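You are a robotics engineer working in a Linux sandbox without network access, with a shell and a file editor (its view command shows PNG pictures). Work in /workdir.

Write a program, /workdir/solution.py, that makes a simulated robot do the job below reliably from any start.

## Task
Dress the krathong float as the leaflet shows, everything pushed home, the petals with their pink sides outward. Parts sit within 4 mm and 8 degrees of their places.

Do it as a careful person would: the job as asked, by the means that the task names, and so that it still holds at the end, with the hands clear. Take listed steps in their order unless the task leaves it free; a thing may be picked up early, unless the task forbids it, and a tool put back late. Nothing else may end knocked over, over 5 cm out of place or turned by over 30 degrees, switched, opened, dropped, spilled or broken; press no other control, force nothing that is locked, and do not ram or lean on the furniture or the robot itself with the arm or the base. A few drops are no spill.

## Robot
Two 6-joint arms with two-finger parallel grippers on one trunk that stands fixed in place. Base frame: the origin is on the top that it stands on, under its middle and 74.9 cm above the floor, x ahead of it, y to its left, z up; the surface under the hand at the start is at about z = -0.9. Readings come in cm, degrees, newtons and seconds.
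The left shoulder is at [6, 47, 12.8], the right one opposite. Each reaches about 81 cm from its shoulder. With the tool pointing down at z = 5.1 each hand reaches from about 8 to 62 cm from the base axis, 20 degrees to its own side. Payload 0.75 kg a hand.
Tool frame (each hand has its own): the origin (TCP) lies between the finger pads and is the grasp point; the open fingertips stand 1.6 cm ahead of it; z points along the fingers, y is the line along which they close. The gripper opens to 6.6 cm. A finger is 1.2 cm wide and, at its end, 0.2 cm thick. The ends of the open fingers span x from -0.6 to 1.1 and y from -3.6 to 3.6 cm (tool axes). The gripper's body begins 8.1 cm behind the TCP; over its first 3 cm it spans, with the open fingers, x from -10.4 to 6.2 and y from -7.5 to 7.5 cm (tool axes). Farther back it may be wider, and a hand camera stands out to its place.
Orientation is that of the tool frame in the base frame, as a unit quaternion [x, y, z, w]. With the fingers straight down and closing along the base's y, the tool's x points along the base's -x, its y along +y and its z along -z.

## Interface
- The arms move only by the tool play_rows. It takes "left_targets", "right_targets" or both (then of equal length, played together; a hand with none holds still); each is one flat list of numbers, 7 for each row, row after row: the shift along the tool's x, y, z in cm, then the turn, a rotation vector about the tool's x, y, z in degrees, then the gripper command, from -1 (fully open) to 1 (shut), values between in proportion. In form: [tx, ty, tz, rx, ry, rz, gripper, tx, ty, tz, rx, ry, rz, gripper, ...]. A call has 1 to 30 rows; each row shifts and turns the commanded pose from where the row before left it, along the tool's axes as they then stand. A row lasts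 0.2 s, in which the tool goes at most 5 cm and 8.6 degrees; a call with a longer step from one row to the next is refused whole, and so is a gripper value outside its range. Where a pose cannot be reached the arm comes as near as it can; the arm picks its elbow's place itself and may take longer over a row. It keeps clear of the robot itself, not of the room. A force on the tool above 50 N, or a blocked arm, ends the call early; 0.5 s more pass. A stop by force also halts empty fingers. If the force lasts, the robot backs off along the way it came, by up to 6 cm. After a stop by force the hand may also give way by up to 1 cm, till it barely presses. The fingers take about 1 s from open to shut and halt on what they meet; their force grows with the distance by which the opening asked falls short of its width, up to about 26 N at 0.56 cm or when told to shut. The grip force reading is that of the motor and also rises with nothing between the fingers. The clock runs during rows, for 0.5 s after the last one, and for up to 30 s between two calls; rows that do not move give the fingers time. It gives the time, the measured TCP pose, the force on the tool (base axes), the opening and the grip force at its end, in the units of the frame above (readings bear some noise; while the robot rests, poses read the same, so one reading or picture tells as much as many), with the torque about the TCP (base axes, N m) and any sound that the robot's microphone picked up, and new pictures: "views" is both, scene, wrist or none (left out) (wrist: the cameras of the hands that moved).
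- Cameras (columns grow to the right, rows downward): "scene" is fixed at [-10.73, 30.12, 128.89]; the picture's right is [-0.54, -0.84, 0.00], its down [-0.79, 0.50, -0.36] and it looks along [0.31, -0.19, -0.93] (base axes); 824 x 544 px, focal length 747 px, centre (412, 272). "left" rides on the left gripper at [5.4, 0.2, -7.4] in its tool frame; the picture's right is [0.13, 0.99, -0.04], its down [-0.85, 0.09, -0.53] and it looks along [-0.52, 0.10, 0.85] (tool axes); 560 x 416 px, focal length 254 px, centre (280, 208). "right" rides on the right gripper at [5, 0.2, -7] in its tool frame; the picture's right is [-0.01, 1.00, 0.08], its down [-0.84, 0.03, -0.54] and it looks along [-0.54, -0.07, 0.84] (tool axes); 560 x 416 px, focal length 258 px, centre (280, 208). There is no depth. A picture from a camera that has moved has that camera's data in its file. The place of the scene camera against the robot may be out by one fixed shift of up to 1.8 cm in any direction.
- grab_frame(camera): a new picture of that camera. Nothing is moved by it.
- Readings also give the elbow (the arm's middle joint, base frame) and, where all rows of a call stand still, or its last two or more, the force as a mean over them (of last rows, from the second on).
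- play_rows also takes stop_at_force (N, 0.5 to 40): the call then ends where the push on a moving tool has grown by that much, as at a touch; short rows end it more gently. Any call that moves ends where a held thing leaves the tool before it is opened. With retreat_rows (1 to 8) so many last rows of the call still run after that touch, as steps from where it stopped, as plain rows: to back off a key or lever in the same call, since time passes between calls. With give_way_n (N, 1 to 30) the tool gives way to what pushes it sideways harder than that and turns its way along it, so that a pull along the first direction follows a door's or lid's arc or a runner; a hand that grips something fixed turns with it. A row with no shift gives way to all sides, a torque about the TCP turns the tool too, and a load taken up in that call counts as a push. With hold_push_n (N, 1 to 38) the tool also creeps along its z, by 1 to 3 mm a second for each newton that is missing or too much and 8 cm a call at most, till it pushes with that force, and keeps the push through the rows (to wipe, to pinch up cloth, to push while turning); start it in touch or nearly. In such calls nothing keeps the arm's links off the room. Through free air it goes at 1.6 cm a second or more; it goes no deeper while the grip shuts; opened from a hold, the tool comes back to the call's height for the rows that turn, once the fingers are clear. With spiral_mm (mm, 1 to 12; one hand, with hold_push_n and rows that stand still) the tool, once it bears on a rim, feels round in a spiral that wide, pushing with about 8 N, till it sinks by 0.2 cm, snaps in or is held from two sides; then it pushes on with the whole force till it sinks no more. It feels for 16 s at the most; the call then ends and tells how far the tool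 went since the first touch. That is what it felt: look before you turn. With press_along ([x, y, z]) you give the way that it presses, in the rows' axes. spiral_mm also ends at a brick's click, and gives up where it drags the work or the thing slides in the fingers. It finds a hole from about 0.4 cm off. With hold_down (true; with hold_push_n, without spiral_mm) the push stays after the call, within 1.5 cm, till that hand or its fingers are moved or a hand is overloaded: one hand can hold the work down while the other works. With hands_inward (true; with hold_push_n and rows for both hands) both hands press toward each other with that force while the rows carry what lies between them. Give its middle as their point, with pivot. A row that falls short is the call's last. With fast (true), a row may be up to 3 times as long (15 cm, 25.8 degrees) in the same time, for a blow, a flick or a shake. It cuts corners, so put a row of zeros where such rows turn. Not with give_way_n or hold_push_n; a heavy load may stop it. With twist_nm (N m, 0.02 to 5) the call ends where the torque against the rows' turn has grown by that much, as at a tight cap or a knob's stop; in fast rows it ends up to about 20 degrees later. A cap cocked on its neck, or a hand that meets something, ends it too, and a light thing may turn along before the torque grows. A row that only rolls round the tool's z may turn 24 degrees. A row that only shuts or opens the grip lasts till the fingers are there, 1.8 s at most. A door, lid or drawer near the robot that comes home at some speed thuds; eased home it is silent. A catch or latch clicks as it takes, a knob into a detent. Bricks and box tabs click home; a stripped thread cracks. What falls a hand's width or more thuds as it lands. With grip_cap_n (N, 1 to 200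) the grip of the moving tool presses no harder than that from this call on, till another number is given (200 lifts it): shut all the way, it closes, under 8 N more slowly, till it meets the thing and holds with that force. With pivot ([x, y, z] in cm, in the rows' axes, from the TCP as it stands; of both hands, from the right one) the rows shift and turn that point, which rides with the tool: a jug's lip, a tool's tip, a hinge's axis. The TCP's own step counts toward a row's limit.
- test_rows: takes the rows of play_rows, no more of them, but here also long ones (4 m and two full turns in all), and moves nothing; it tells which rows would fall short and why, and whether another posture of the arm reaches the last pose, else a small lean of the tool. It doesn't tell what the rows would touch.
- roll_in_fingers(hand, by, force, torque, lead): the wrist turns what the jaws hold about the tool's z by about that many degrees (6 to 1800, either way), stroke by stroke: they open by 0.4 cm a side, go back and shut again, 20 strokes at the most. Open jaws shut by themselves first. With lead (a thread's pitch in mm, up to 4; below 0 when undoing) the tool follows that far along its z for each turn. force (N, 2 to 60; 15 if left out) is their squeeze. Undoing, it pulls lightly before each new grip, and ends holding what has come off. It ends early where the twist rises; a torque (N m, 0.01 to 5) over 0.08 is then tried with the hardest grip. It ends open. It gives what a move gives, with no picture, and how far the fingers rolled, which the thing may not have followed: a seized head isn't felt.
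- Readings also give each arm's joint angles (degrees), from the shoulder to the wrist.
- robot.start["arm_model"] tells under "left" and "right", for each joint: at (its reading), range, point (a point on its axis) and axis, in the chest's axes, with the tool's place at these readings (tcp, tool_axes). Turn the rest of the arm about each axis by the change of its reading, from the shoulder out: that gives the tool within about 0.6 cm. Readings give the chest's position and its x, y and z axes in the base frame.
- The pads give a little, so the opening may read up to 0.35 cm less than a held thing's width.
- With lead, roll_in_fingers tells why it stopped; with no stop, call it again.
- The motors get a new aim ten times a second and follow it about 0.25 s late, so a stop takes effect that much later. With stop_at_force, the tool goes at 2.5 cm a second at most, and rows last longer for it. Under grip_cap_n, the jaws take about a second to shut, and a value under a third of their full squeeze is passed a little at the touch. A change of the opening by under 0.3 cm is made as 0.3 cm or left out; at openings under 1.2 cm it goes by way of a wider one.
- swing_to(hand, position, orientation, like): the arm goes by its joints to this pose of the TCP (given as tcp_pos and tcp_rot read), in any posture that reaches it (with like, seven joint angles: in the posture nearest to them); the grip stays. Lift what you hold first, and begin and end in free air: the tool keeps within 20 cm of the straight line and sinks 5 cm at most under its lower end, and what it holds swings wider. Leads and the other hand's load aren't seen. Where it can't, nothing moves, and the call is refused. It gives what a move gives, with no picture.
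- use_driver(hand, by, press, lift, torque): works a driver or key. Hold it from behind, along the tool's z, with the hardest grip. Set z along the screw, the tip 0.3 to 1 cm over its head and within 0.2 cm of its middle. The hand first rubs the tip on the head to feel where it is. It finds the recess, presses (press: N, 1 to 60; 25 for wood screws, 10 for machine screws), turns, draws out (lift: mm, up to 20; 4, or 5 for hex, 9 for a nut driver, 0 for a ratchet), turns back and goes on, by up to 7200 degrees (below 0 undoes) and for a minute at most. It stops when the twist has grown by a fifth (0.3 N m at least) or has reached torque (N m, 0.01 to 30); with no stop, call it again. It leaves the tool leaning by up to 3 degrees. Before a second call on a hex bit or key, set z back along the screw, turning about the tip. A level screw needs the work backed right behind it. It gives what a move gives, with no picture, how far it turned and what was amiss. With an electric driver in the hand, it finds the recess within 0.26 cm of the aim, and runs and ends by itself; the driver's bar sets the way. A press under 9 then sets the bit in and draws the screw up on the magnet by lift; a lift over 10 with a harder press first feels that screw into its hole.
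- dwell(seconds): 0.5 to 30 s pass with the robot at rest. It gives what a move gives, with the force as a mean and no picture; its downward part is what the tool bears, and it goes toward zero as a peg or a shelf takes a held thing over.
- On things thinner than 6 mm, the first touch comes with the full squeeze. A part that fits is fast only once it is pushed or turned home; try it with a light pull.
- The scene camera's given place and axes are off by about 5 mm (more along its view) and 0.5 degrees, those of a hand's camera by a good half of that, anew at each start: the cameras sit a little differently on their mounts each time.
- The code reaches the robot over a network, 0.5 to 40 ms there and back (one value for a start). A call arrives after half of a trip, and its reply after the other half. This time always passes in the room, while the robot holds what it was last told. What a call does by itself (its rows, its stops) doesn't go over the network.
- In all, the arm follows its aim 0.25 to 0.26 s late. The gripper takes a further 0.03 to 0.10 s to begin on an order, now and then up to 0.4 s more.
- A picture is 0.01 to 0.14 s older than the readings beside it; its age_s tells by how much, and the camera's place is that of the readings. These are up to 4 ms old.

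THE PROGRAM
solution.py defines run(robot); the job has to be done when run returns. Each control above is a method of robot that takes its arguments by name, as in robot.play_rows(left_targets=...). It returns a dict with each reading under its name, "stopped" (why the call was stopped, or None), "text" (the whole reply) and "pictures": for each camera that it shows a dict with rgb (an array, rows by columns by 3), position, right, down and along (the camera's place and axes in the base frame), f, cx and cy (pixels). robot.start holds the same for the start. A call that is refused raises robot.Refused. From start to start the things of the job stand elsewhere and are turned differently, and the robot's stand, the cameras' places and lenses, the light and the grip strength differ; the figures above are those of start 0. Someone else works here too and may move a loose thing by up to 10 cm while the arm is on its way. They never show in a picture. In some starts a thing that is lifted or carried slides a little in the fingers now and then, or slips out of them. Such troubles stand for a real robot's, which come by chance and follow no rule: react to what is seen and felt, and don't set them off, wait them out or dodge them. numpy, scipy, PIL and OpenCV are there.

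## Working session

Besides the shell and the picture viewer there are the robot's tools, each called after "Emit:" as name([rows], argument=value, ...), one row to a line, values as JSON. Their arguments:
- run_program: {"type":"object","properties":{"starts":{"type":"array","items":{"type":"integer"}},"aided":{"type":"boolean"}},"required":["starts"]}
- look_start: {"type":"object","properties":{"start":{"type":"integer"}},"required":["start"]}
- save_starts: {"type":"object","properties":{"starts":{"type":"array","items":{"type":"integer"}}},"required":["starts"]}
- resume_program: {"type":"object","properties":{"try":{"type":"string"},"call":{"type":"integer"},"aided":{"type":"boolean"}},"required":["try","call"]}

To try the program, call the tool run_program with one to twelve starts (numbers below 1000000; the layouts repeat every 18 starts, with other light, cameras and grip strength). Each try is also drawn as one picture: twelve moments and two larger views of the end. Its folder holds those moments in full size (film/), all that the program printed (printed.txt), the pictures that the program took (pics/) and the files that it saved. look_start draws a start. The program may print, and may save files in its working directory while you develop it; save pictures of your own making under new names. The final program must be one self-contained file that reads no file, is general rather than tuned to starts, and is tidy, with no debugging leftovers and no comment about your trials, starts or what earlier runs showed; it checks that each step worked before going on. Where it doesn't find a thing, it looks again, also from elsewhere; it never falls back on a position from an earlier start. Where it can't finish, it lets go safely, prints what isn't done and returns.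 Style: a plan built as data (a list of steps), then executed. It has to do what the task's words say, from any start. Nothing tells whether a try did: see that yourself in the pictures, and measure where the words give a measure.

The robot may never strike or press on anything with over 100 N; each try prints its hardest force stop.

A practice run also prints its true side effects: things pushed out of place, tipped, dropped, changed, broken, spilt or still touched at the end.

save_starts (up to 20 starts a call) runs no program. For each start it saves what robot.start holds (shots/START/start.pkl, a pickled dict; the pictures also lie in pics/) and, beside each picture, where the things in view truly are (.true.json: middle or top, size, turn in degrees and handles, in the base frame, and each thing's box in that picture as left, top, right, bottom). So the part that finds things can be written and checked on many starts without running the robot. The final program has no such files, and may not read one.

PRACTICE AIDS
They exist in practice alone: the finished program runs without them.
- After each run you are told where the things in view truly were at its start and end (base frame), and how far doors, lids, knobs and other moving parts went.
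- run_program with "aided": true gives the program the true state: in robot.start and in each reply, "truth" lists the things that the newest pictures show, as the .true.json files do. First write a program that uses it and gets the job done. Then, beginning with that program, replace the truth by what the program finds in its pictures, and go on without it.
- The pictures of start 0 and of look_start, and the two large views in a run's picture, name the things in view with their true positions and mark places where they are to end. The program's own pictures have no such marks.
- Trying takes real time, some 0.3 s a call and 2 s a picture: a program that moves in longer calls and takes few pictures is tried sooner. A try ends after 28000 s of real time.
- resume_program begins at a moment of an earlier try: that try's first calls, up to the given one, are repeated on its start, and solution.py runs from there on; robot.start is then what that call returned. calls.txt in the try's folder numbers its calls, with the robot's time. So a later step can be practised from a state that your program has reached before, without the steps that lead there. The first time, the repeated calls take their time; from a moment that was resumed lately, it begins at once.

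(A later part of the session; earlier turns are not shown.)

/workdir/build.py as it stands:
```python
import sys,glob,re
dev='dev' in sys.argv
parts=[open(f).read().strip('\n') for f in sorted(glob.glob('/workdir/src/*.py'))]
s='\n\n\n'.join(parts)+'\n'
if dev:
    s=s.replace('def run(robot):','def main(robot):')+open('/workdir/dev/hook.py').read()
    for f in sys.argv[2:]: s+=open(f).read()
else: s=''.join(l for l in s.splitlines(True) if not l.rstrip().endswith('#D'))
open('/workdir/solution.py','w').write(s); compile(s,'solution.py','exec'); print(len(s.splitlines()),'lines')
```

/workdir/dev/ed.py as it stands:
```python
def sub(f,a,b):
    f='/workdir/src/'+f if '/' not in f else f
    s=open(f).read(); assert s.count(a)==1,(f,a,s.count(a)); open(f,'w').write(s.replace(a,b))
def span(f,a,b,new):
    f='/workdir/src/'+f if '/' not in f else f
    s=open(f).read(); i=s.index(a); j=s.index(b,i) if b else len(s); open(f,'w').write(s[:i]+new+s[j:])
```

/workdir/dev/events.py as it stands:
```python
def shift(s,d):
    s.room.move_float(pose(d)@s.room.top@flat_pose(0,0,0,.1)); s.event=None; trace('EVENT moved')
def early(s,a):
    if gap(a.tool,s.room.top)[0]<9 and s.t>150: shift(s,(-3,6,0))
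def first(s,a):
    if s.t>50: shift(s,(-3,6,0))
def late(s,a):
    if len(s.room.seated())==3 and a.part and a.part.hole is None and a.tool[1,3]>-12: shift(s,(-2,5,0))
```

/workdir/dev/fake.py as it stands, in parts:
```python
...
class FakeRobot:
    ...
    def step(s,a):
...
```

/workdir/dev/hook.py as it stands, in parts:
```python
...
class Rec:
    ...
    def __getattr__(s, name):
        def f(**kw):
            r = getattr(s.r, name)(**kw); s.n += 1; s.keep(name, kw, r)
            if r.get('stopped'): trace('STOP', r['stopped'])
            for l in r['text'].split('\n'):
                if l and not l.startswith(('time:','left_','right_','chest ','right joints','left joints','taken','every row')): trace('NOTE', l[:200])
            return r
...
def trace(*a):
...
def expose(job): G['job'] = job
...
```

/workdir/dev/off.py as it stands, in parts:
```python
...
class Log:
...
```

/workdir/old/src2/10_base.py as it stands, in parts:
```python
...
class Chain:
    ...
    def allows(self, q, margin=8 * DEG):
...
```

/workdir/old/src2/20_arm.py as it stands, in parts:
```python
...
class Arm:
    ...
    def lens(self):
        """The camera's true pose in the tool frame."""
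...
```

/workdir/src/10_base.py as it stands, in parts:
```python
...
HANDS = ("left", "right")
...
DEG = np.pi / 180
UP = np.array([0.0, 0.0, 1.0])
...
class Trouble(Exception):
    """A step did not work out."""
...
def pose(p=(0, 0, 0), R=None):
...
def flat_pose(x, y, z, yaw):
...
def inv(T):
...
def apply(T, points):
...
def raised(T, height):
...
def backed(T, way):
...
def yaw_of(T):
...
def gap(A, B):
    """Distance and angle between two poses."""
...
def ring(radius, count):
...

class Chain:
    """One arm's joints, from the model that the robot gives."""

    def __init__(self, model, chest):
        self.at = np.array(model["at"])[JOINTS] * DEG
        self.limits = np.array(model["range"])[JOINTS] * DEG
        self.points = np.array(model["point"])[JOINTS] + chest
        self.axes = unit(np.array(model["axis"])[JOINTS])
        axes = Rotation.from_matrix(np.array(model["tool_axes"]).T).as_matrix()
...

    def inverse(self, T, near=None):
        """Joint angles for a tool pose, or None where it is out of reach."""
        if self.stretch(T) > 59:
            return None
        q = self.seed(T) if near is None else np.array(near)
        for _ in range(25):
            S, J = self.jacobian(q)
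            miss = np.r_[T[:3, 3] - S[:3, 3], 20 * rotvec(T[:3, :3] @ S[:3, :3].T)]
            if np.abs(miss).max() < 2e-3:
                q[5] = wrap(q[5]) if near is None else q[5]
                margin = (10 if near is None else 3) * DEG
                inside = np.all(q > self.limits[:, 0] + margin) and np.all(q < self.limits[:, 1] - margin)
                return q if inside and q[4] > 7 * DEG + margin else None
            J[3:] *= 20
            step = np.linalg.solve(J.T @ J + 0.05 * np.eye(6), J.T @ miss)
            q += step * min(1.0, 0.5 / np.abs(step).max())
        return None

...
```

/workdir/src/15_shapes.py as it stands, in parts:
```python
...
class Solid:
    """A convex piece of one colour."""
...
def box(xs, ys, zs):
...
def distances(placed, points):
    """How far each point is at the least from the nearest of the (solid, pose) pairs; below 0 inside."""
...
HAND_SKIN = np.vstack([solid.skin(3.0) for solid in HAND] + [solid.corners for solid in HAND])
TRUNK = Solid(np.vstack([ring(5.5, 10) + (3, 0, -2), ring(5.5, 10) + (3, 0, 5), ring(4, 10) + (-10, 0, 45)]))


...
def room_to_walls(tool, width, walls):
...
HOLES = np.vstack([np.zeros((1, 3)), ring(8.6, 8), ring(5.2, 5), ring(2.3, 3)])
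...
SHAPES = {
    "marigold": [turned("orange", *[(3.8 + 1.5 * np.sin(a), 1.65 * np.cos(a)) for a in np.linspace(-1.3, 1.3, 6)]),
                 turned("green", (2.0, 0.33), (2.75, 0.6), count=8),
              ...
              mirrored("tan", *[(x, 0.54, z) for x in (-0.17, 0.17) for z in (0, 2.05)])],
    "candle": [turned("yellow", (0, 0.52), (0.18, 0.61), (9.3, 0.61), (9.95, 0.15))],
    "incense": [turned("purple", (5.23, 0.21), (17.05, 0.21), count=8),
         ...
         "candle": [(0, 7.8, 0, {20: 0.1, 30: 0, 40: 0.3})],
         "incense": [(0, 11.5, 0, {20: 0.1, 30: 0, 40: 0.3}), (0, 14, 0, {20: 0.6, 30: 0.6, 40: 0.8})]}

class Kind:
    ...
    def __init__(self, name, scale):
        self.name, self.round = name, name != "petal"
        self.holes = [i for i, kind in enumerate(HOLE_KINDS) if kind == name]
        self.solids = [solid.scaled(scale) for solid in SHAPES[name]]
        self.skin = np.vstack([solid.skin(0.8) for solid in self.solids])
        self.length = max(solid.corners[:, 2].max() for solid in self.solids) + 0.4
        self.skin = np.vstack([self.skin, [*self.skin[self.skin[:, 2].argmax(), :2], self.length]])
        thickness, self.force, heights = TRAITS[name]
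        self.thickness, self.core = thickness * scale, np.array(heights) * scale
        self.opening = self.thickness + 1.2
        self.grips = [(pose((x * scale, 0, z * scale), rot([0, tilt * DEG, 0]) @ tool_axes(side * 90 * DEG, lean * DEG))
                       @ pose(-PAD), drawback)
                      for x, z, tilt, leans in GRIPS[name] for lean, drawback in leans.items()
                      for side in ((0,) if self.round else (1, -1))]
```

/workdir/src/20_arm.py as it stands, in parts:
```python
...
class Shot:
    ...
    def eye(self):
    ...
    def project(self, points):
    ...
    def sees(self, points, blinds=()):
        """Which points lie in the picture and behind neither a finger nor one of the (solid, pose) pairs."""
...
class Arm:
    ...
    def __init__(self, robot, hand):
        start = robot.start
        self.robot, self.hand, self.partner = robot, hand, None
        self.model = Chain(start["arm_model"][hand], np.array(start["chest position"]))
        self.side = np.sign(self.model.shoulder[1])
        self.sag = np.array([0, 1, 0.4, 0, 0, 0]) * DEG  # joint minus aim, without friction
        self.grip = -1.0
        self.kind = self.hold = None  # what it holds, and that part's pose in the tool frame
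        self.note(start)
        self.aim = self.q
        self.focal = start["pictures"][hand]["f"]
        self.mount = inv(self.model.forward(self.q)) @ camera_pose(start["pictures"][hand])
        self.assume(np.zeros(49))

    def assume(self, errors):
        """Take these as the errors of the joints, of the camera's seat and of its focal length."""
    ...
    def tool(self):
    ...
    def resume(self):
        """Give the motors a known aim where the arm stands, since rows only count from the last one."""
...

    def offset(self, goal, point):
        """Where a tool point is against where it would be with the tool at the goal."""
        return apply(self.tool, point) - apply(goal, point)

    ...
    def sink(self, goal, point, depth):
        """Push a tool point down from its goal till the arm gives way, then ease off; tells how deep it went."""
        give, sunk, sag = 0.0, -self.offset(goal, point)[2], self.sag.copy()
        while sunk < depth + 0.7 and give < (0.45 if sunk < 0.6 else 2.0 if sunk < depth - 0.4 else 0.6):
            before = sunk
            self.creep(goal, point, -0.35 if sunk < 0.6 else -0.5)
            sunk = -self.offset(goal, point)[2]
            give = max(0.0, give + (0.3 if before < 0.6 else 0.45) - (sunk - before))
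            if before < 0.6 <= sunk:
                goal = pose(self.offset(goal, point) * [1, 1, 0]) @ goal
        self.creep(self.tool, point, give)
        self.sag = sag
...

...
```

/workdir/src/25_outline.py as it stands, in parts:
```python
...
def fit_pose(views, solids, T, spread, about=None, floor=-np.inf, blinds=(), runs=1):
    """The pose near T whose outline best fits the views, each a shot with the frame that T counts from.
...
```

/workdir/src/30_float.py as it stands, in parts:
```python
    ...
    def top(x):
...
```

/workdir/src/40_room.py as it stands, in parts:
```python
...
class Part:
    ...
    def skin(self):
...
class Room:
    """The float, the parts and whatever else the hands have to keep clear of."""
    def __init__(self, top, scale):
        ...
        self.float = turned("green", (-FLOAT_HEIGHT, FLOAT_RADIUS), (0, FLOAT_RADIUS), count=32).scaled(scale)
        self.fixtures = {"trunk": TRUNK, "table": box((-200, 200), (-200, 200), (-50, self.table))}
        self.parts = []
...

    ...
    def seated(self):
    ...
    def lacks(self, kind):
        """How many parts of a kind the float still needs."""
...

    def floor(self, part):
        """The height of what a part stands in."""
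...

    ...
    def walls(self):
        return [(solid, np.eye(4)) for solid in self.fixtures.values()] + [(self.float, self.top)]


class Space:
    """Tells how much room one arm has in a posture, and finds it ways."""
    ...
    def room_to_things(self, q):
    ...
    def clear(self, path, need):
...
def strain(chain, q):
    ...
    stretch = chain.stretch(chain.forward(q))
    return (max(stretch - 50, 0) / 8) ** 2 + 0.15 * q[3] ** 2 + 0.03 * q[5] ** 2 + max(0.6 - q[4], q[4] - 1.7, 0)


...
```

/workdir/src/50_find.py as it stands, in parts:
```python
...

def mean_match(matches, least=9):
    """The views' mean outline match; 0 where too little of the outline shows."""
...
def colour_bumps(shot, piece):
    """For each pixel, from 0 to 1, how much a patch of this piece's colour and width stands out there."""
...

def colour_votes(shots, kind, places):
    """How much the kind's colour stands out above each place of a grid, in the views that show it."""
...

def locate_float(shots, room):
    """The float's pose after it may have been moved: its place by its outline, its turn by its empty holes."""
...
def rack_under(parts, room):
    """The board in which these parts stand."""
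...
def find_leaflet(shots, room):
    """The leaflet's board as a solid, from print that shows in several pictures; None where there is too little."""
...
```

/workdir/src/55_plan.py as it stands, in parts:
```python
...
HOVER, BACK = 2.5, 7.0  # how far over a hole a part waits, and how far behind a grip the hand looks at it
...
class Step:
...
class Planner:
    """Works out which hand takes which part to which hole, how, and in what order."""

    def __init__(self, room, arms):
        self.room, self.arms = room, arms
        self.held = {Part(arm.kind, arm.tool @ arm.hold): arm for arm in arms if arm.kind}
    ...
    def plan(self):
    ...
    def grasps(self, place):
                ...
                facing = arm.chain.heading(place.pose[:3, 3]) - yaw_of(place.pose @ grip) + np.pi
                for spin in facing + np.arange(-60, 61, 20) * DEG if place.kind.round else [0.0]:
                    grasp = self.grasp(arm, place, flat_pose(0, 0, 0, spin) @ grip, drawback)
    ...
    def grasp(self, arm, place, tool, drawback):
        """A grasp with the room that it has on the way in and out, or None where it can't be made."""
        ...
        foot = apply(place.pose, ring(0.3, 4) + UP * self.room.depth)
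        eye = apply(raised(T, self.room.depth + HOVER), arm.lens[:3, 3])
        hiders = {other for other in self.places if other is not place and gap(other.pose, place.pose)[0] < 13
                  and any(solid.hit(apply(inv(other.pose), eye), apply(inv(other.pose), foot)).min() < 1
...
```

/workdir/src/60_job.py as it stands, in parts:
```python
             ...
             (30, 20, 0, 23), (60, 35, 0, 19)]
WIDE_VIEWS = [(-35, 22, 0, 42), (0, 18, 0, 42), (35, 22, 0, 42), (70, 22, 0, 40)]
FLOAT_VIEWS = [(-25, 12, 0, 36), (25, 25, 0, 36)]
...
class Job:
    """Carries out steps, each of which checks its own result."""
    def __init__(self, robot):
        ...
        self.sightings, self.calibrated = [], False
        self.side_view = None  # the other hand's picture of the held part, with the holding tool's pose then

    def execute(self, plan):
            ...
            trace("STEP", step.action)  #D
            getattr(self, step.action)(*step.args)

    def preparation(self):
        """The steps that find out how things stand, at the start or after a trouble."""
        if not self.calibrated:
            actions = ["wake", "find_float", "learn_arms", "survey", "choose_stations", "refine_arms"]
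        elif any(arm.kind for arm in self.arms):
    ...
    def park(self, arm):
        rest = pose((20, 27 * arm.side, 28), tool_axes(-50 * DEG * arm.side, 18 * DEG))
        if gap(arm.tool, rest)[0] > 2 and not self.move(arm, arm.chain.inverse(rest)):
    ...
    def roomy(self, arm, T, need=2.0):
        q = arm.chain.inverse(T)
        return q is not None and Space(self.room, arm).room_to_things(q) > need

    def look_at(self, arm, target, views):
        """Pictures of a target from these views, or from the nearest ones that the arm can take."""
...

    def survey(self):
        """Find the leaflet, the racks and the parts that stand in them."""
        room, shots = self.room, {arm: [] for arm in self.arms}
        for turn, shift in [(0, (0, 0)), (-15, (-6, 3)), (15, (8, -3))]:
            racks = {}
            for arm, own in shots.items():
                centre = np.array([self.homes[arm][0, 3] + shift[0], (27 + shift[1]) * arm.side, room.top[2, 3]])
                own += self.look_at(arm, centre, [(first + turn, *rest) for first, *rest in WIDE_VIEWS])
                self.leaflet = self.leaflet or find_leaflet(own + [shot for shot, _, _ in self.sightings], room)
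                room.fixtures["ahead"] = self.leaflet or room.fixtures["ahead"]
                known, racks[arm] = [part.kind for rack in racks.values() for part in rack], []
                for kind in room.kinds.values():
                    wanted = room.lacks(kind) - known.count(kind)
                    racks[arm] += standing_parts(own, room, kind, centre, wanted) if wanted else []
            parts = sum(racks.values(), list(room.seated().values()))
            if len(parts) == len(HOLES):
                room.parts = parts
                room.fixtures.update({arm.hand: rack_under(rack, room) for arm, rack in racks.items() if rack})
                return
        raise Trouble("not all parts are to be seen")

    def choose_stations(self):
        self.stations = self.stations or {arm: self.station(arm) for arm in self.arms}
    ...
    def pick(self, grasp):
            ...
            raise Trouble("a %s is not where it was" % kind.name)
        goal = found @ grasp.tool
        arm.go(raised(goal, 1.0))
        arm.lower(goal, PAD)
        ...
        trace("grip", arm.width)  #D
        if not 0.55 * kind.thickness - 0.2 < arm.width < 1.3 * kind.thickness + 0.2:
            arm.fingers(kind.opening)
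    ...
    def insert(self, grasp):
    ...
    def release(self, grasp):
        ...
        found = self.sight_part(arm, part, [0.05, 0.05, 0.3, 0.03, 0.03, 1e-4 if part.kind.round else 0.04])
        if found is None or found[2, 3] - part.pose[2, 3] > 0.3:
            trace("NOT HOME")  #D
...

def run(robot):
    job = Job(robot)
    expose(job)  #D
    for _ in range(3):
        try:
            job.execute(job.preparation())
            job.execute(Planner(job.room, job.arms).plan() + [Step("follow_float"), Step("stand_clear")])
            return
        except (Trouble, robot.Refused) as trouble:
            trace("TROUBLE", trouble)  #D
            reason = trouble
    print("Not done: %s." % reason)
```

View /workdir/v/a.jpg

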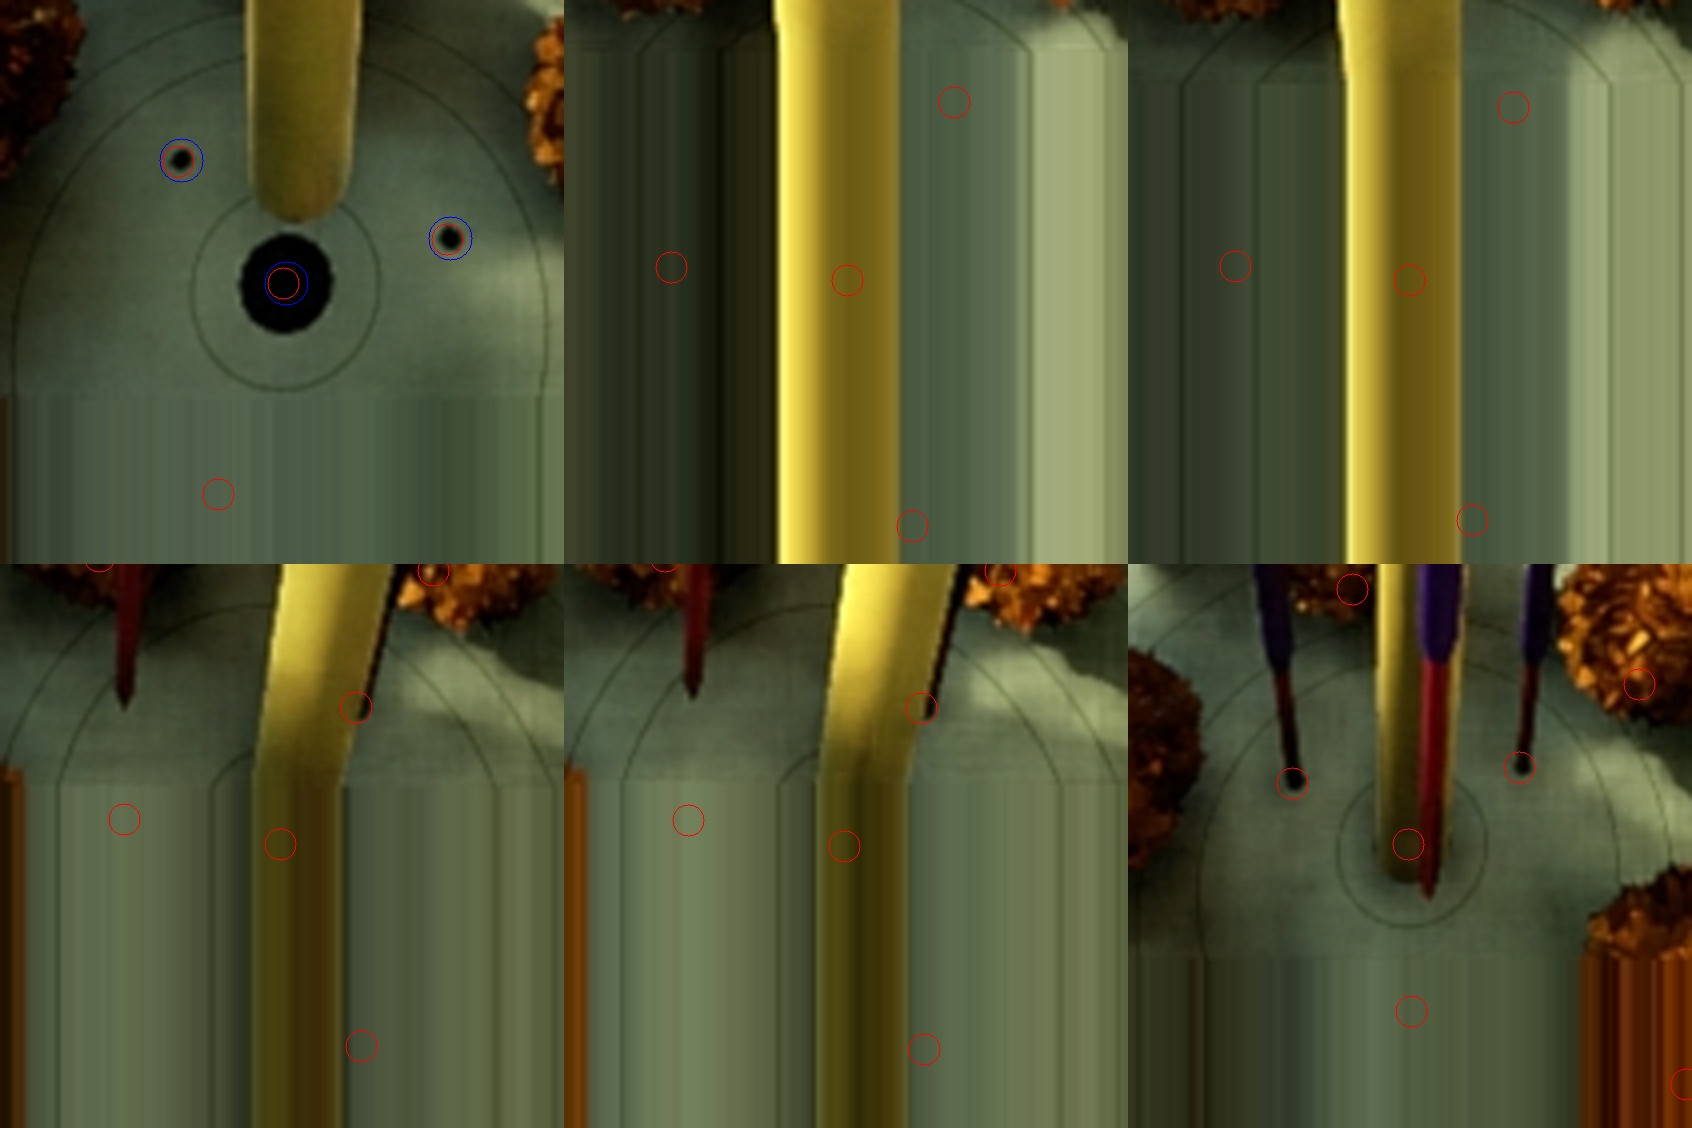

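```bash
cd /workdir && cat > /tmp/e.py <<'E'
import sys; sys.path.insert(0,'/workdir/dev')
from ed import *
sub('10_base.py',"""                margin = (10 if near is None else 3) * DEG
                inside = np.all(q > self.limits[:, 0] + margin) and np.all(q < self.limits[:, 1] - margin)
                return q if inside and q[4] > 7 * DEG + margin else None
""","""                return q if self.allows(q, (10 if near is None else 3) * DEG) else None
""")
sub('10_base.py',"""    def inverse(self, T, near=None):""","""    def allows(self, q, margin):
        \"\"\"Whether the joints are in range, the wrist is bent, and the upper arm stays over its own base.\"\"\"
        back = np.sin(margin - q[1])
        return (np.all(q > self.limits[:, 0] + margin) and np.all(q < self.limits[:, 1] - margin)
                and q[4] > 7 * DEG + margin and back < 0.8 and back * np.sin(q[0]) < 0.55)

    def inverse(self, T, near=None):""")
sub('15_shapes.py',"1.65 * np.cos(a)","1.78 * np.cos(a)")
sub('15_shapes.py',"(0.18, 0.61), (9.3, 0.61)","(0.18, 0.63), (9.3, 0.63)")
sub('15_shapes.py',"""TRUNK = Solid(np.vstack([ring(5.5, 10) + (3, 0, -2), ring(5.5, 10) + (3, 0, 5), ring(4, 10) + (-10, 0, 45)]))
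""","""# The trunk, the arms' bases, and the unseen room outside them.
SURROUND = [Solid(np.vstack([ring(5.5, 10) + (3, 0, -2), ring(5.5, 10) + (3, 0, 5), ring(4, 10) + (-10, 0, 45)])),
            *[Solid(np.vstack([ring(8, 10) + (6, 47 * side, z) for z in (-2, 16)])) for side in (1, -1)],
            *[box((-90, 90), (66 * side, 99 * side), (-9, 90)) for side in (1, -1)]]
""")
sub('15_shapes.py',"""[(0, 11.5, 0, {20: 0.1, 30: 0, 40: 0.3}), (0, 14, 0, {20: 0.6, 30: 0.6, 40: 0.8})]""",
"""[(0, 11.5, 0, {15: 0.2, 20: 0.1, 25: 0, 32: 0.2}), (0, 14, 0, {12: 0.7, 20: 0.6, 30: 0.6})]""")
sub('40_room.py',"""{"trunk": TRUNK, "table": box""","""{"table": box""")
sub('40_room.py',"for solid in self.fixtures.values()] +","for solid in [*SURROUND, *self.fixtures.values()]] +")
sub('40_room.py',"""    def floor(self, part):""","""    def move_rack(self, part, T):
        \"\"\"Take a new pose of a part in a rack, and shift its neighbours along with it.\"\"\"
        shift = pose((T - part.pose)[:3, 3] * [1, 1, 0])
        for other in [other for other in self.parts if other.hole is None and self.side(other) == self.side(part)]:
            other.pose = shift @ other.pose
        part.pose = T

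    @staticmethod
    def side(part):
        return "left" if part.pose[1, 3] > 0 else "right"

    def floor(self, part):""")
sub('20_arm.py',"""        self.focal = start["pictures"][hand]["f"]
""","""        self.focal = start["pictures"][hand]["f"]
        self.field = start["pictures"][hand]["cy"] / self.focal  # the slope of the picture's upper edge
""")
sub('20_arm.py',"else 2.0 if sunk < depth - 0.4 else 0.6)","else 2.0 if sunk < depth - 0.4 else 0.45)")
sub('55_plan.py',"""        eye = apply(raised(T, self.room.depth + HOVER), arm.lens[:3, 3])
""","""        camera = raised(T, self.room.depth + HOVER) @ arm.lens
        eye, (_, down, ahead) = camera[:3, 3], apply(inv(camera), foot.mean(0))
        drawback += 1.5 * (place.hole is not None and abs(down) / ahead > arm.field - 0.09)
""")
span('50_find.py',"def colour_votes","def locate_float",'''def colour_votes(shots, kind, places, blinds):
    """How much the kind's colour stands out above each place of a grid, in the views that show it."""
    sums, counts = np.zeros((2, len(kind.core), *places.shape[:2]))
    for shot in shots:
        bumps = colour_bumps(shot, kind.solids[0])
        near = np.linalg.norm(places - shot.eye, axis=-1) < SIGHT
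        for i, height in enumerate(kind.core):
            points, seen = places + UP * height, near.copy()
            seen[near] = shot.sees(points[near], blinds)
            vote = cv2.remap(bumps, shot.project(points).astype(np.float32), None, cv2.INTER_LINEAR)
            sums[i] += seen * np.log(vote + 0.05)
            counts[i] += seen
    return np.mean(np.exp((sums - 0.3) / (counts + 0.2)) * (counts > 1), axis=0)


def standing_parts(shots, room, kind, known):
    """As many parts of a kind as the float lacks, as far as they are seen to stand in a rack."""
    places = np.stack(np.meshgrid(np.arange(5, 65, 0.25), np.arange(-58, 58, 0.25), room.rack_top - room.depth), -1)[:, :, 0]
    blinds = [(room.fixtures["ahead"], np.eye(4)), (room.float, room.top)]
    votes = cv2.GaussianBlur(colour_votes(shots, kind, places, blinds), (0, 0), 0.3 + 0.6 * np.ptp(kind.skin[:, 1]))
    spread = np.array([0.5, 0.5, 0.1, 0.005, 0.005, 1e-4 if kind.round else 0.25])
    wanted, found = room.lacks(kind), {}

    def free(points):
        feet = [(0, 0, -99)] + [part.pose[:3, 3] for part in [*known, *found]]
        return (distances(blinds, points + UP) > 2.5) & (cdist(points, feet).min(1) > 5.5)

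    votes *= free(places.reshape(-1, 3)).reshape(votes.shape)
    for _ in range(2 * wanted + 16):
        vote, place = votes.max(), places[np.unravel_index(votes.argmax(), votes.shape)]
        if vote < 0.15 or sum(match > 0.44 for match in found.values()) >= wanted:
            break
        votes[np.linalg.norm(places - place, axis=-1) < 2.5] = 0
        views = [(shot, np.eye(4)) for shot in shots if np.linalg.norm(place - shot.eye) < SIGHT]
        fits = [fit_pose(views, kind.solids, flat_pose(*place, yaw * DEG), spread, floor=room.rack_top - 0.1,
                         blinds=blinds) for yaw in range(0, 1 if kind.round else 360, 45)]
        T, matches = max(fits, key=lambda fit: mean_match(fit[1]))
        trace("stand", kind.name, T[:3, 3], yaw_of(T) / DEG, vote, mean_match(matches), [len(m) for m in matches])  #D
        if mean_match(matches) > 0.39 and sum(len(match) > 12 for match in matches) > 1 and free(T[None, :3, 3])[0]:
            found[Part(kind, T)] = mean_match(matches)
            votes[np.linalg.norm(places - T[:3, 3], axis=-1) < 5.5] = 0
    return sorted(found, key=found.get, reverse=True)[:wanted]


''')
sub('50_find.py',"""def mean_match(""","""SIGHT = 60.0  # how far off a hand's camera still makes out a part


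def mean_match(""")
span('60_job.py',"    def survey(self):","    def choose_stations",'''    def survey(self):
        """Find the leaflet, the racks and the parts that stand in them."""
        room, shots = self.room, []
        for turn, shift in [(0, (0, 0)), (-15, (10, -2)), (15, (-3, -8))]:
            for arm in self.arms:
                centre = np.array([self.homes[arm][0, 3] + shift[0], (27 + shift[1]) * arm.side, room.top[2, 3]])
                shots += self.look_at(arm, centre, [(first + turn, *rest) for first, *rest in WIDE_VIEWS])
                self.leaflet = self.leaflet or find_leaflet(shots + [shot for shot, _, _ in self.sightings], room)
                room.fixtures["ahead"] = self.leaflet or room.fixtures["ahead"]
            standing = []
            for name in ("petal", "marigold", "candle", "incense"):
                standing += standing_parts(shots, room, room.kinds[name], standing)
            if len(standing) + len(room.seated()) == len(HOLES):
                room.parts = [*room.seated().values(), *standing]
                for side in {room.side(part) for part in standing}:
                    room.fixtures[side] = rack_under([part for part in standing if room.side(part) == side], room)
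                return
        raise Trouble("not all parts are to be seen")

''')
sub('60_job.py',"WIDE_VIEWS = [(-35, 22, 0, 42), (0, 18, 0, 42), (35, 22, 0, 42), (70, 22, 0, 40)]","WIDE_VIEWS = [(-40, 22, 0, 40), (-10, 15, 0, 35), (35, 18, 0, 37), (70, 22, 0, 40)]")
sub('60_job.py',"""        goal = found @ grasp.tool
""","""        if part.hole is None:
            self.room.move_rack(part, found)
        goal = found @ grasp.tool
""")
sub('/workdir/dev/hook.py',"'taken','every row')","'taken','every row','hardest press','stops so far')")
E
python /tmp/e.py && python build.py dev && cat > dev/d1.py <<'E'
exec(open('/workdir/dev/off.py').read())
for run in sys.argv[1:]:
    lg=Log(run); L=lg.L; print('==',run)
    ns=[e['n'] for e in L if e.get('state',{}).get('step')=='survey'][:8]; st=L[ns[0]]['state']
    for h in HANDS: lg.arms[h].assume(st['errors'][h])
    room=Room(st['top'],st['s']); shots=[lg.shot(n) for n in ns]; T=[]; trace=lambda *a:T.append(a)
    room.fixtures['ahead']=find_leaflet(shots,room); standing=[]
    for name in ("petal", "marigold", "candle", "incense"):
        T.clear(); t0=time.time(); f=standing_parts(shots, room, room.kinds[name], standing); standing+=f
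        print(name,len(f),' '.join('%.2f/%.2f'%(t[4],t[5]) for t in T),round(time.time()-t0),flush=True)
E
export OMP_NUM_THREADS=1 OPENBLAS_NUM_THREADS=1; python dev/d1.py 014_start0 014_start1 014_start2 > /tmp/a & python dev/d1.py 014_start3 014_start5 014_start6; wait; cat /tmp/a
```

```text
1616 lines
== 014_start3
petal 8 0.72/0.65 0.71/0.61 0.69/0.63 0.69/0.61 0.65/0.18 0.64/0.57 0.63/0.59 0.62/0.20 0.59/0.18 0.57/0.55 0.56/0.31 0.54/0.55 6
marigold 5 0.77/0.22 0.77/0.18 0.76/0.16 0.75/0.18 0.69/0.13 0.69/0.13 0.68/0.49 0.68/0.51 0.68/0.47 0.68/0.52 0.67/0.50 1
candle 1 0.60/0.46 1
incense 3 0.49/0.57 0.44/0.58 0.33/0.53 2
== 014_start5
petal 8 0.72/0.68 0.72/0.57 0.71/0.64 0.68/0.16 0.67/0.57 0.63/0.58 0.62/0.13 0.61/0.57 0.61/0.58 0.59/0.15 0.59/0.58 0.55/0.30 0.55/0.56 0.55/0.61 0.55/0.14 0.54/0.16 0.53/0.51 0.53/0.22 0.52/0.53 10
marigold 5 0.78/0.17 0.75/0.15 0.75/0.25 0.72/0.55 0.72/0.53 0.71/0.48 0.71/0.14 0.71/0.51 0.70/0.46 1
candle 1 0.70/0.45 1
incense 3 0.36/0.53 0.34/0.47 0.30/0.48 1
== 014_start6
petal 8 0.71/0.62 0.70/0.60 0.70/0.60 0.65/0.58 0.64/0.19 0.61/0.58 0.61/0.19 0.58/0.19 0.58/0.58 0.57/0.57 0.54/0.52 0.53/0.56 0.53/0.09 0.53/0.56 7
marigold 5 0.76/0.25 0.74/0.16 0.72/0.26 0.71/0.15 0.70/0.26 0.69/0.53 0.69/0.55 0.68/0.19 0.67/0.53 0.67/0.50 0.66/0.52 1
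candle 1 0.56/0.46 1
incense 3 0.31/0.50 0.28/0.54 0.28/0.49 1
== 014_start0
petal 8 0.72/0.67 0.71/0.68 0.68/0.64 0.67/0.64 0.65/0.20 0.63/0.19 0.62/0.20 0.61/0.60 0.60/0.45 0.59/0.61 0.56/0.43 0.56/0.26 0.55/0.19 0.54/0.26 0.54/0.57 0.53/0.64 0.53/0.19 0.53/0.60 9
marigold 5 0.76/0.19 0.75/0.18 0.72/0.18 0.72/0.17 0.69/0.25 0.66/0.56 0.65/0.54 0.65/0.22 0.64/0.30 0.64/0.48 0.64/0.49 0.63/0.16 0.63/0.44 1
candle 1 0.61/0.49 1
incense 3 0.52/0.55 0.48/0.56 0.41/0.30 0.41/0.32 0.35/0.26 0.34/0.53 2
== 014_start1
petal 8 0.74/0.72 0.74/0.67 0.73/0.72 0.68/0.67 0.64/0.16 0.63/0.65 0.62/0.66 0.61/0.34 0.58/0.17 0.57/0.60 0.57/0.22 0.56/0.16 0.55/0.24 0.53/0.60 7
marigold 5 0.77/0.27 0.74/0.29 0.69/0.48 0.69/0.47 0.69/0.53 0.68/0.44 0.68/0.46 0.66/0.14 0.63/0.28 0.60/0.23 0.59/0.18 0.58/0.21 0.57/0.28 0.56/0.28 0.55/0.15 0.54/0.31 0.54/0.30 0.53/0.24 0.52/0.18 0.51/0.16 0.51/0.15 0.50/0.23 0.49/0.20 0.49/0.25 0.47/0.16 0.47/0.18 1
candle 1 0.65/0.45 1
incense 3 0.45/0.48 0.37/0.51 0.36/0.55 1
== 014_start2
petal 8 0.72/0.64 0.71/0.62 0.69/0.20 0.67/0.64 0.66/0.63 0.65/0.62 0.65/0.21 0.62/0.61 0.61/0.18 0.61/0.40 0.60/0.59 0.58/0.36 0.57/0.33 0.55/0.29 0.55/0.31 0.55/0.23 0.55/0.38 0.55/0.57 9
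marigold 5 0.75/0.20 0.75/0.17 0.74/0.23 0.74/0.18 0.71/0.65 0.70/0.61 0.70/0.61 0.70/0.55 0.69/0.67 1
candle 1 0.59/0.49 1
incense 3 0.68/0.75 0.63/0.71 0.48/0.67 1
```

```bash
cd /workdir && export OMP_NUM_THREADS=1 OPENBLAS_NUM_THREADS=1; python dev/c2.py 0 3 > /tmp/a & python dev/c2.py 1 3; wait; cat /tmp/a
```

```text
1 [37.  0.] (0,0) FAIL  petal (-4,5) FAIL  petal (-6,6) FAIL  petal 3
3 [38.6 -3. ] (0,0) FAIL  petal (0,6) FAIL  petal (-9,-2) FAIL  petal 3
5 [34.9 -4.7] (0,0) FAIL rigold (-5,0) FAIL rigold (2,8) FAIL rigold 2
7 [36.4 -2.1] (0,0) FAIL  petal (-1,4) FAIL  petal (0,8) FAIL  petal 3
9 [36.7 -2.7] (0,0) 36/11 (3,6) FAIL  petal (-2,-4) 34/13 5
11 [35.4 -6.6] (0,0) FAIL rigold (-5,3) FAIL rigold (-4,1) FAIL rigold 2
13 [39.8 -2.3] (0,0) FAIL  petal (-7,3) FAIL  petal (-4,-3) FAIL  petal 3
15 [39.9 -7. ] (0,0) 37/13 (-1,5) 33/11 (-2,8) 28/9 5
17 [36.5  2.1] (0,0) 25/9 (-6,3) 19/8 (-6,0) 22/9 6
0 [35.9  0.9] (0,0) FAIL  petal (-4,5) FAIL  petal (-3,-3) FAIL  petal 4
2 [34.3 -2.3] (0,0) FAIL  petal (-6,6) FAIL  petal (-3,6) FAIL  petal 3
4 [38.8 -3.1] (0,0) 34/11 (0,6) 30/9 (-9,-2) 27/10 6
6 [39.2 -3.1] (0,0) FAIL  petal (-5,-3) FAIL  petal (-4,-2) FAIL  petal 3
8 [38.8 -2.1] (0,0) 37/11 (-5,0) 32/10 (-3,-5) 35/12 5
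10 [33.3 -5.7] (0,0) 29/11 (-7,-3) 26/10 (4,7) FAIL  petal 3
12 [36.4 -3.1] (0,0) FAIL rigold (-1,4) FAIL rigold (-2,-4) FAIL rigold 2
14 [34.7  1.8] (0,0) FAIL  petal (-5,3) FAIL  petal (-4,1) FAIL  petal 3
16 [40.6 -1.5] (0,0) 31/11 (-7,3) 22/9 (-1,5) FAIL  petal 3
```

```bash
cd /workdir && cat > dev/c3.py <<'E'
import sys; __name__='x'
exec(open('/workdir/dev/fake.py').read())
trace=lambda *a:0
al=Chain.allows; SUR=list(SURROUND)
Chain.allows=lambda s,q,m:np.all(q > s.limits[:, 0] + m) and np.all(q < s.limits[:, 1] - m) and q[4] > 7 * DEG + m
del SURROUND[1:]
for n in map(int,sys.argv[1].split(',')):
    r=FakeRobot(n); arms=list(r.arms.values()); P=Planner(r.room,arms)
    for a in arms:
      for p in sorted(r.room.parts,key=lambda p:np.linalg.norm((p.pose[:3,3]-a.chain.shoulder)[:2]))[:1]:
        print(n,p.kind.name,p.pose[:2,3]); rows=[]
        for key,g in P.grasps(p):
            T=p.pose@g.tool; ch=g.arm.chain; Ts=[T,backed(T,7),raised(T,7.5)]; qs=np.array([ch.inverse(X) for X in Ts]); b=np.sin(-qs[:,1])*30
            rows.append((g.arm.hand[0],key[1],int(b.max()),int((b*np.sin(qs[:,0])).max()),round(min(room_to_walls(X,p.kind.opening,[(s,np.eye(4)) for s in SUR[1:3]]) for X in Ts),1)))
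        print('   ',' '.join('%s%s:%d,%d,%.1f'%x for x in rows))
E
python dev/c3.py 0,1,2,5,11,12,14
```

```text
0 petal [19.04 32.68]
    l0:21,4,-2.1 l4:14,13,4.6 l6:16,16,3.5 l8:20,20,2.5 l10:24,23,1.0 l12:27,24,-0.8
0 marigold [ 27.4 -34.2]
    r0:10,8,5.9 r0:14,11,3.4 r0:17,12,4.3 r0:18,9,3.6 r0:17,5,4.6 r0:14,3,3.8 r0:10,1,5.7 r1:9,8,5.6 r1:14,13,2.1 r1:19,16,2.0 r1:19,4,2.3 r1:14,1,2.3 r1:9,0,5.0 r2:8,7,5.3 r2:13,12,1.2 r2:20,19,0.3 r2:20,2,0.3 r2:13,0,1.1 r2:8,0,5.0
1 petal [22.45 36.02]
    l0:16,0,-0.2 l1:3,3,7.0 l2:14,-1,-0.2 l3:0,0,8.0 l4:16,15,2.4 l5:23,17,-0.2 l6:20,17,1.4 l7:20,17,0.8 l8:23,17,0.4 l9:17,15,1.0 l10:25,13,-0.6 l12:25,7,-1.5 l14:23,0,-2.8 l16:21,-4,-3.2
1 marigold [ 25.66 -33.35]
    r0:11,9,4.9 r0:14,13,2.5 r0:18,14,3.6 r0:19,11,2.7 r0:18,6,3.6 r0:14,4,2.6 r0:11,2,4.9 r1:10,9,4.5 r1:14,14,1.3 r1:20,18,1.3 r1:20,5,1.3 r1:14,2,1.3 r1:10,1,4.3 r2:8,8,4.4 r2:14,13,0.3 r2:21,21,-0.5 r2:21,3,-0.6 r2:14,0,0.2 r2:8,0,4.2
2 petal [17.45 32.44]
    l0:22,6,-2.0 l4:15,14,3.8 l6:18,18,2.7 l8:21,21,1.8 l10:25,24,0.3 l12:28,26,-1.1
2 marigold [ 23.2 -35.7]
    r0:14,13,1.8 r0:18,17,0.2 r0:21,18,0.8 r0:23,13,-0.2 r0:21,7,0.4 r0:18,4,0.2 r0:14,3,1.7 r1:13,12,1.7 r1:18,17,-1.0 r1:23,23,-0.7 r1:24,5,-1.2 r1:18,1,-0.9 r1:13,0,1.5 r2:11,11,1.7 r2:17,17,-2.6 r2:17,-1,-2.6 r2:11,0,1.5
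5 petal [21.85 34.57]
    l0:16,0,0.5 l1:4,3,7.1 l2:14,0,0.5 l3:0,0,8.2 l4:16,15,2.3 l5:23,18,-0.0 l6:20,18,1.6 l7:20,18,1.0 l8:23,18,0.6 l9:17,16,1.7 l10:25,13,-0.3 l12:25,7,-1.2 l14:23,0,-2.5 l16:21,-3,-2.6
5 marigold [ 20.41 -36.74]
    r0:17,16,-0.8 r0:21,20,-1.1 r0:24,23,-1.2 r0:26,16,-2.0 r0:24,8,-1.6 r0:21,4,-1.1 r0:17,3,-0.8 r1:16,16,-0.8 r1:21,20,-2.5 r1:21,0,-2.5 r1:16,0,-0.8 r2:14,14,-0.9 r2:20,19,-4.6 r2:20,-3,-4.6 r2:14,-1,-0.9
11 petal [25.34 29.95]
    l0:12,3,4.3 l1:-1,-1,12.3 l2:11,1,3.7 l3:-4,-4,14.4 l4:10,9,8.2 l5:17,14,3.7 l6:14,12,6.3 l7:14,13,4.8 l8:17,14,4.5 l9:11,10,4.9 l10:19,14,2.8 l12:21,10,1.3 l14:21,7,0.3 l16:18,3,0.5
11 marigold [ 21.49 -38.9 ]
    r0:17,15,-0.8 r0:21,19,-1.2 r0:24,20,-1.3 r0:26,11,-2.4 r0:24,3,-1.9 r0:21,0,-1.5 r0:17,0,-1.0 r1:16,15,-0.8 r1:21,20,-2.9 r1:21,-4,-2.9 r1:16,-2,-1.1 r2:14,13,-0.8 r2:20,19,-4.6 r2:19,-5,-4.6 r2:14,-2,-1.0
12 petal [24.65 32.98]
    l0:12,1,3.1 l1:0,0,10.2 l2:11,0,3.0 l3:-2,-2,11.3 l4:13,11,5.0 l5:20,13,1.7 l6:17,14,3.8 l7:17,14,3.1 l8:19,14,2.3 l9:14,12,4.3 l10:21,11,1.0 l11:11,9,4.7 l12:22,7,0.3 l13:8,7,4.9 l14:20,2,-0.2 l16:17,0,-0.8
12 marigold [ 22.01 -37.94]
    r0:16,14,0.0 r0:20,18,-0.8 r0:24,20,-0.5 r0:25,12,-1.6 r0:24,5,-1.0 r0:20,1,-0.8 r0:16,0,-0.3 r1:15,14,-0.2 r1:20,19,-2.5 r1:20,-2,-2.5 r1:16,-1,-0.4 r2:13,13,-0.2 r2:19,19,-3.8 r2:19,-4,-4.0 r2:13,-1,-0.2
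14 petal [17.55 34.25]
    l0:22,1,-2.5 l1:5,4,4.2 l4:17,16,2.4 l6:20,19,1.3 l8:23,22,0.3 l10:26,25,-0.5 l12:28,23,-1.7
14 marigold [ 25.34 -34.32]
    r0:12,10,4.2 r0:16,14,2.1 r0:19,15,3.2 r0:21,11,2.0 r0:19,6,2.9 r0:16,3,2.1 r0:12,2,4.0 r1:11,10,3.8 r1:16,15,0.5 r1:22,20,0.8 r1:22,4,0.7 r1:16,1,0.6 r1:11,0,3.7 r2:10,9,3.7 r2:15,14,-0.5 r2:22,22,-1.2 r2:15,0,-0.6 r2:10,0,3.6
```

```bash
cd /workdir && cat > /tmp/e.py <<'E'
import sys; sys.path.insert(0,'/workdir/dev')
from ed import *
span('10_base.py',"    def allows(","    def inverse",'''    def allows(self, q, margin):
        """Whether the joints keep a margin from their limits, the wrist is bent and the elbow is tucked in."""
        room = np.minimum(q - self.limits[:, 0], self.limits[:, 1] - q) * [1, 1, 1, 1, 1, 2]
        return room.min() > margin and q[4] > 7 * DEG + margin and overhang(q) < 20 - 20 * margin

''')
sub('10_base.py',"class Chain:",'''def overhang(q):
    """How far the upper arm leans outward or back from its base, where no camera has looked."""
    return -30 * np.sin(q[1]) * max(np.sin(q[0]), 0.65)


class Chain:''')
sub('15_shapes.py',"""        self.opening = self.thickness + 1.2
""","""        self.opening = self.thickness + 1.2
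        if name == "marigold":
            self.skin[:, :2] *= 0.92  # its fringe gives way
""")
sub('40_room.py',"""    return (max(stretch - 50, 0) / 8) ** 2 + 0.15 * q[3] ** 2 + 0.03 * q[5] ** 2 + max(0.6 - q[4], q[4] - 1.7, 0)""",
"""    return ((max(stretch - 50, 0) / 8) ** 2 + (max(overhang(q) - 6, 0) / 6) ** 2
            + 0.15 * q[3] ** 2 + 0.03 * q[5] ** 2 + max(0.6 - q[4], q[4] - 1.7, 0))""")
sub('55_plan.py',"np.arange(-60, 61, 20)","np.arange(-100, 101, 20)")
sub('60_job.py',"return q is not None and Space(self.room, arm).room_to_things(q) > need","return q is not None and overhang(q) < 13.5 and Space(self.room, arm).room_to_things(q) > need")
sub('60_job.py',"pose((20, 27 * arm.side, 28)","pose((22, 26 * arm.side, 28)")
sub('50_find.py',"match > 0.44 for","match > 0.5 for")
E
python /tmp/e.py && python build.py dev; export OMP_NUM_THREADS=1 OPENBLAS_NUM_THREADS=1; python dev/c2.py 0 3 > /tmp/a & python dev/c2.py 1 3; wait; cat /tmp/a
```

```text
1623 lines
1 [37.  0.] (0,0) 27/10 (-4,5) 20/8 (-6,6) 20/8 7
3 [38.6 -3. ] (0,0) 30/10 (0,6) 32/10 (-9,-2) 28/10 8
5 [34.9 -4.7] (0,0) 26/10 (-5,0) 25/10 (2,8) 28/10 7
7 [36.4 -2.1] (0,0) 27/10 (-1,4) 24/9 (0,8) 30/10 7
9 [36.7 -2.7] (0,0) 30/10 (3,6) 35/10 (-2,-4) 33/11 7
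11 [35.4 -6.6] (0,0) 33/11 (-5,3) 25/10 (-4,1) 26/10 8
13 [39.8 -2.3] (0,0) 28/10 (-7,3) 24/9 (-4,-3) 28/10 7
15 [39.9 -7. ] (0,0) 32/12 (-1,5) 27/10 (-2,8) 25/9 7
17 [36.5  2.1] (0,0) 23/9 (-6,3) 19/8 (-6,0) 22/9 8
0 [35.9  0.9] (0,0) 26/10 (-4,5) 20/8 (-3,-3) 25/10 7
2 [34.3 -2.3] (0,0) 29/11 (-6,6) 21/8 (-3,6) 23/9 7
4 [38.8 -3.1] (0,0) 27/10 (0,6) 28/9 (-9,-2) 26/10 8
6 [39.2 -3.1] (0,0) 30/10 (-5,-3) 30/10 (-4,-2) 30/10 7
8 [38.8 -2.1] (0,0) 31/10 (-5,0) 29/9 (-3,-5) 31/11 7
10 [33.3 -5.7] (0,0) 26/9 (-7,-3) 25/9 (4,7) 27/10 6
12 [36.4 -3.1] (0,0) 29/10 (-1,4) 27/10 (-2,-4) 30/11 8
14 [34.7  1.8] (0,0) 28/10 (-5,3) 21/8 (-4,1) 22/8 8
16 [40.6 -1.5] (0,0) 31/11 (-7,3) 21/9 (-1,5) 22/9 7
```

```bash
cd /workdir && cat > /tmp/e.py <<'E'
import sys; sys.path.insert(0,'/workdir/dev')
from ed import *
sub('60_job.py',"""            getattr(self, step.action)(*step.args)
""","""            try:
                getattr(self, step.action)(*step.args)
            except Trouble:
                self.failures += [grasp.part.pose @ grasp.tool for grasp in step.args if isinstance(grasp, Grasp)]
                raise
""")
sub('60_job.py',"""        self.side_view = None  #""","""        self.failures = []  # the tool poses of grasps that went wrong
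        self.side_view = None  #""")
sub('55_plan.py',"""    def __init__(self, room, arms):
        self.room, self.arms = room, arms""","""    def __init__(self, room, arms, failures=()):
        self.room, self.arms, self.failures = room, arms, failures""")
sub('55_plan.py',"""        hiders = {other""","""        drawback += sum(np.less(gap(T, failure), (1.0, 0.3)).all() for failure in self.failures)
        hiders = {other""")
sub('60_job.py',"""        for arm in self.arms:
            arm.resume()
""","""        for arm in self.arms:
            arm.resume()
            if arm.kind and not arm.feels(arm.kind):
                trace("LOST", arm.kind.name, arm.tool[:3, 3], arm.width)  #D
                arm.kind = arm.hold = None
""")
sub('60_job.py',"if not 0.55 * kind.thickness - 0.2 < arm.width < 1.3 * kind.thickness + 0.2:","if not arm.feels(kind):")
sub('20_arm.py',"""    def offset(self, goal, point):""",'''    def feels(self, kind):
        """Whether the shut fingers stand as far apart as a part of this kind is thick."""
        return 0.4 * kind.thickness < self.width < 1.3 * kind.thickness + 0.2

    def offset(self, goal, point):''')
sub('60_job.py',"found[2, 3] - part.pose[2, 3] > 0.3","found[2, 3] - part.pose[2, 3] > 0.8")
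span('60_job.py',"def run(robot):",None,'''def run(robot):
    job, troubles = Job(robot), []
    expose(job)  #D
    while len(troubles) < 15 and sum(count == job.count() for count, _ in troubles) < 3:
        try:
            job.execute(job.preparation())
            job.execute(Planner(job.room, job.arms, job.failures).plan() + [Step("follow_float"), Step("stand_clear")])
            return
        except (Trouble, robot.Refused) as trouble:
            trace("TROUBLE", trouble)  #D
            troubles.append((job.count(), trouble))
            if "not all parts" in str(trouble): break  #D
    print("Not done: %s." % troubles[-1][1])
''')
sub('60_job.py',"""    def preparation(self):""","""    def count(self):
        return len(self.room.seated()) if self.room else 0

    def preparation(self):""")
E
python /tmp/e.py && python build.py dev; python dev/fake.py 0,5,14 > /tmp/a & python dev/fake.py 2,11,15; wait; cat /tmp/a; grep -hE "no view|TROUBLE|HIT" runs/F_start{0,5,14,2,11,15}_/trace.txt | cut -c1-100 | head -30
```

```text
1640 lines
2 seated 17 hits 0 miss 0 noview 0 trouble 0 946 1359 END 68.97 68.81
11 seated 17 hits 3 miss 0 noview 0 trouble 0 947 1389 END 71.61 140.02
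15 seated 17 hits 1 miss 0 noview 0 trouble 0 996 1434 END 72.74 212.32
Not done: not all parts are to be seen.
0 seated 16 hits 0 miss 0 noview 0 trouble 2 932 1425 END 97.35 97.35
5 seated 17 hits 0 miss 0 noview 0 trouble 1 914 1353 END 77.38 174.61
14 seated 17 hits 0 miss 0 noview 0 trouble 2 948 1431 END 94.83 269.46
866 1251 TROUBLE a incense is not where it was
932 1425 TROUBLE not all parts are to be seen
497 781 TROUBLE the left hand can't reach its goal
341 551 TROUBLE a petal is not where it was
547 875 TROUBLE the right hand can't reach its goal
386 621 HIT left marigold 12 -0.12
606 923 HIT left marigold 12 -0.13
692 1046 HIT left marigold 12 -0.26
468 734 HIT right marigold 9 -0.01
```

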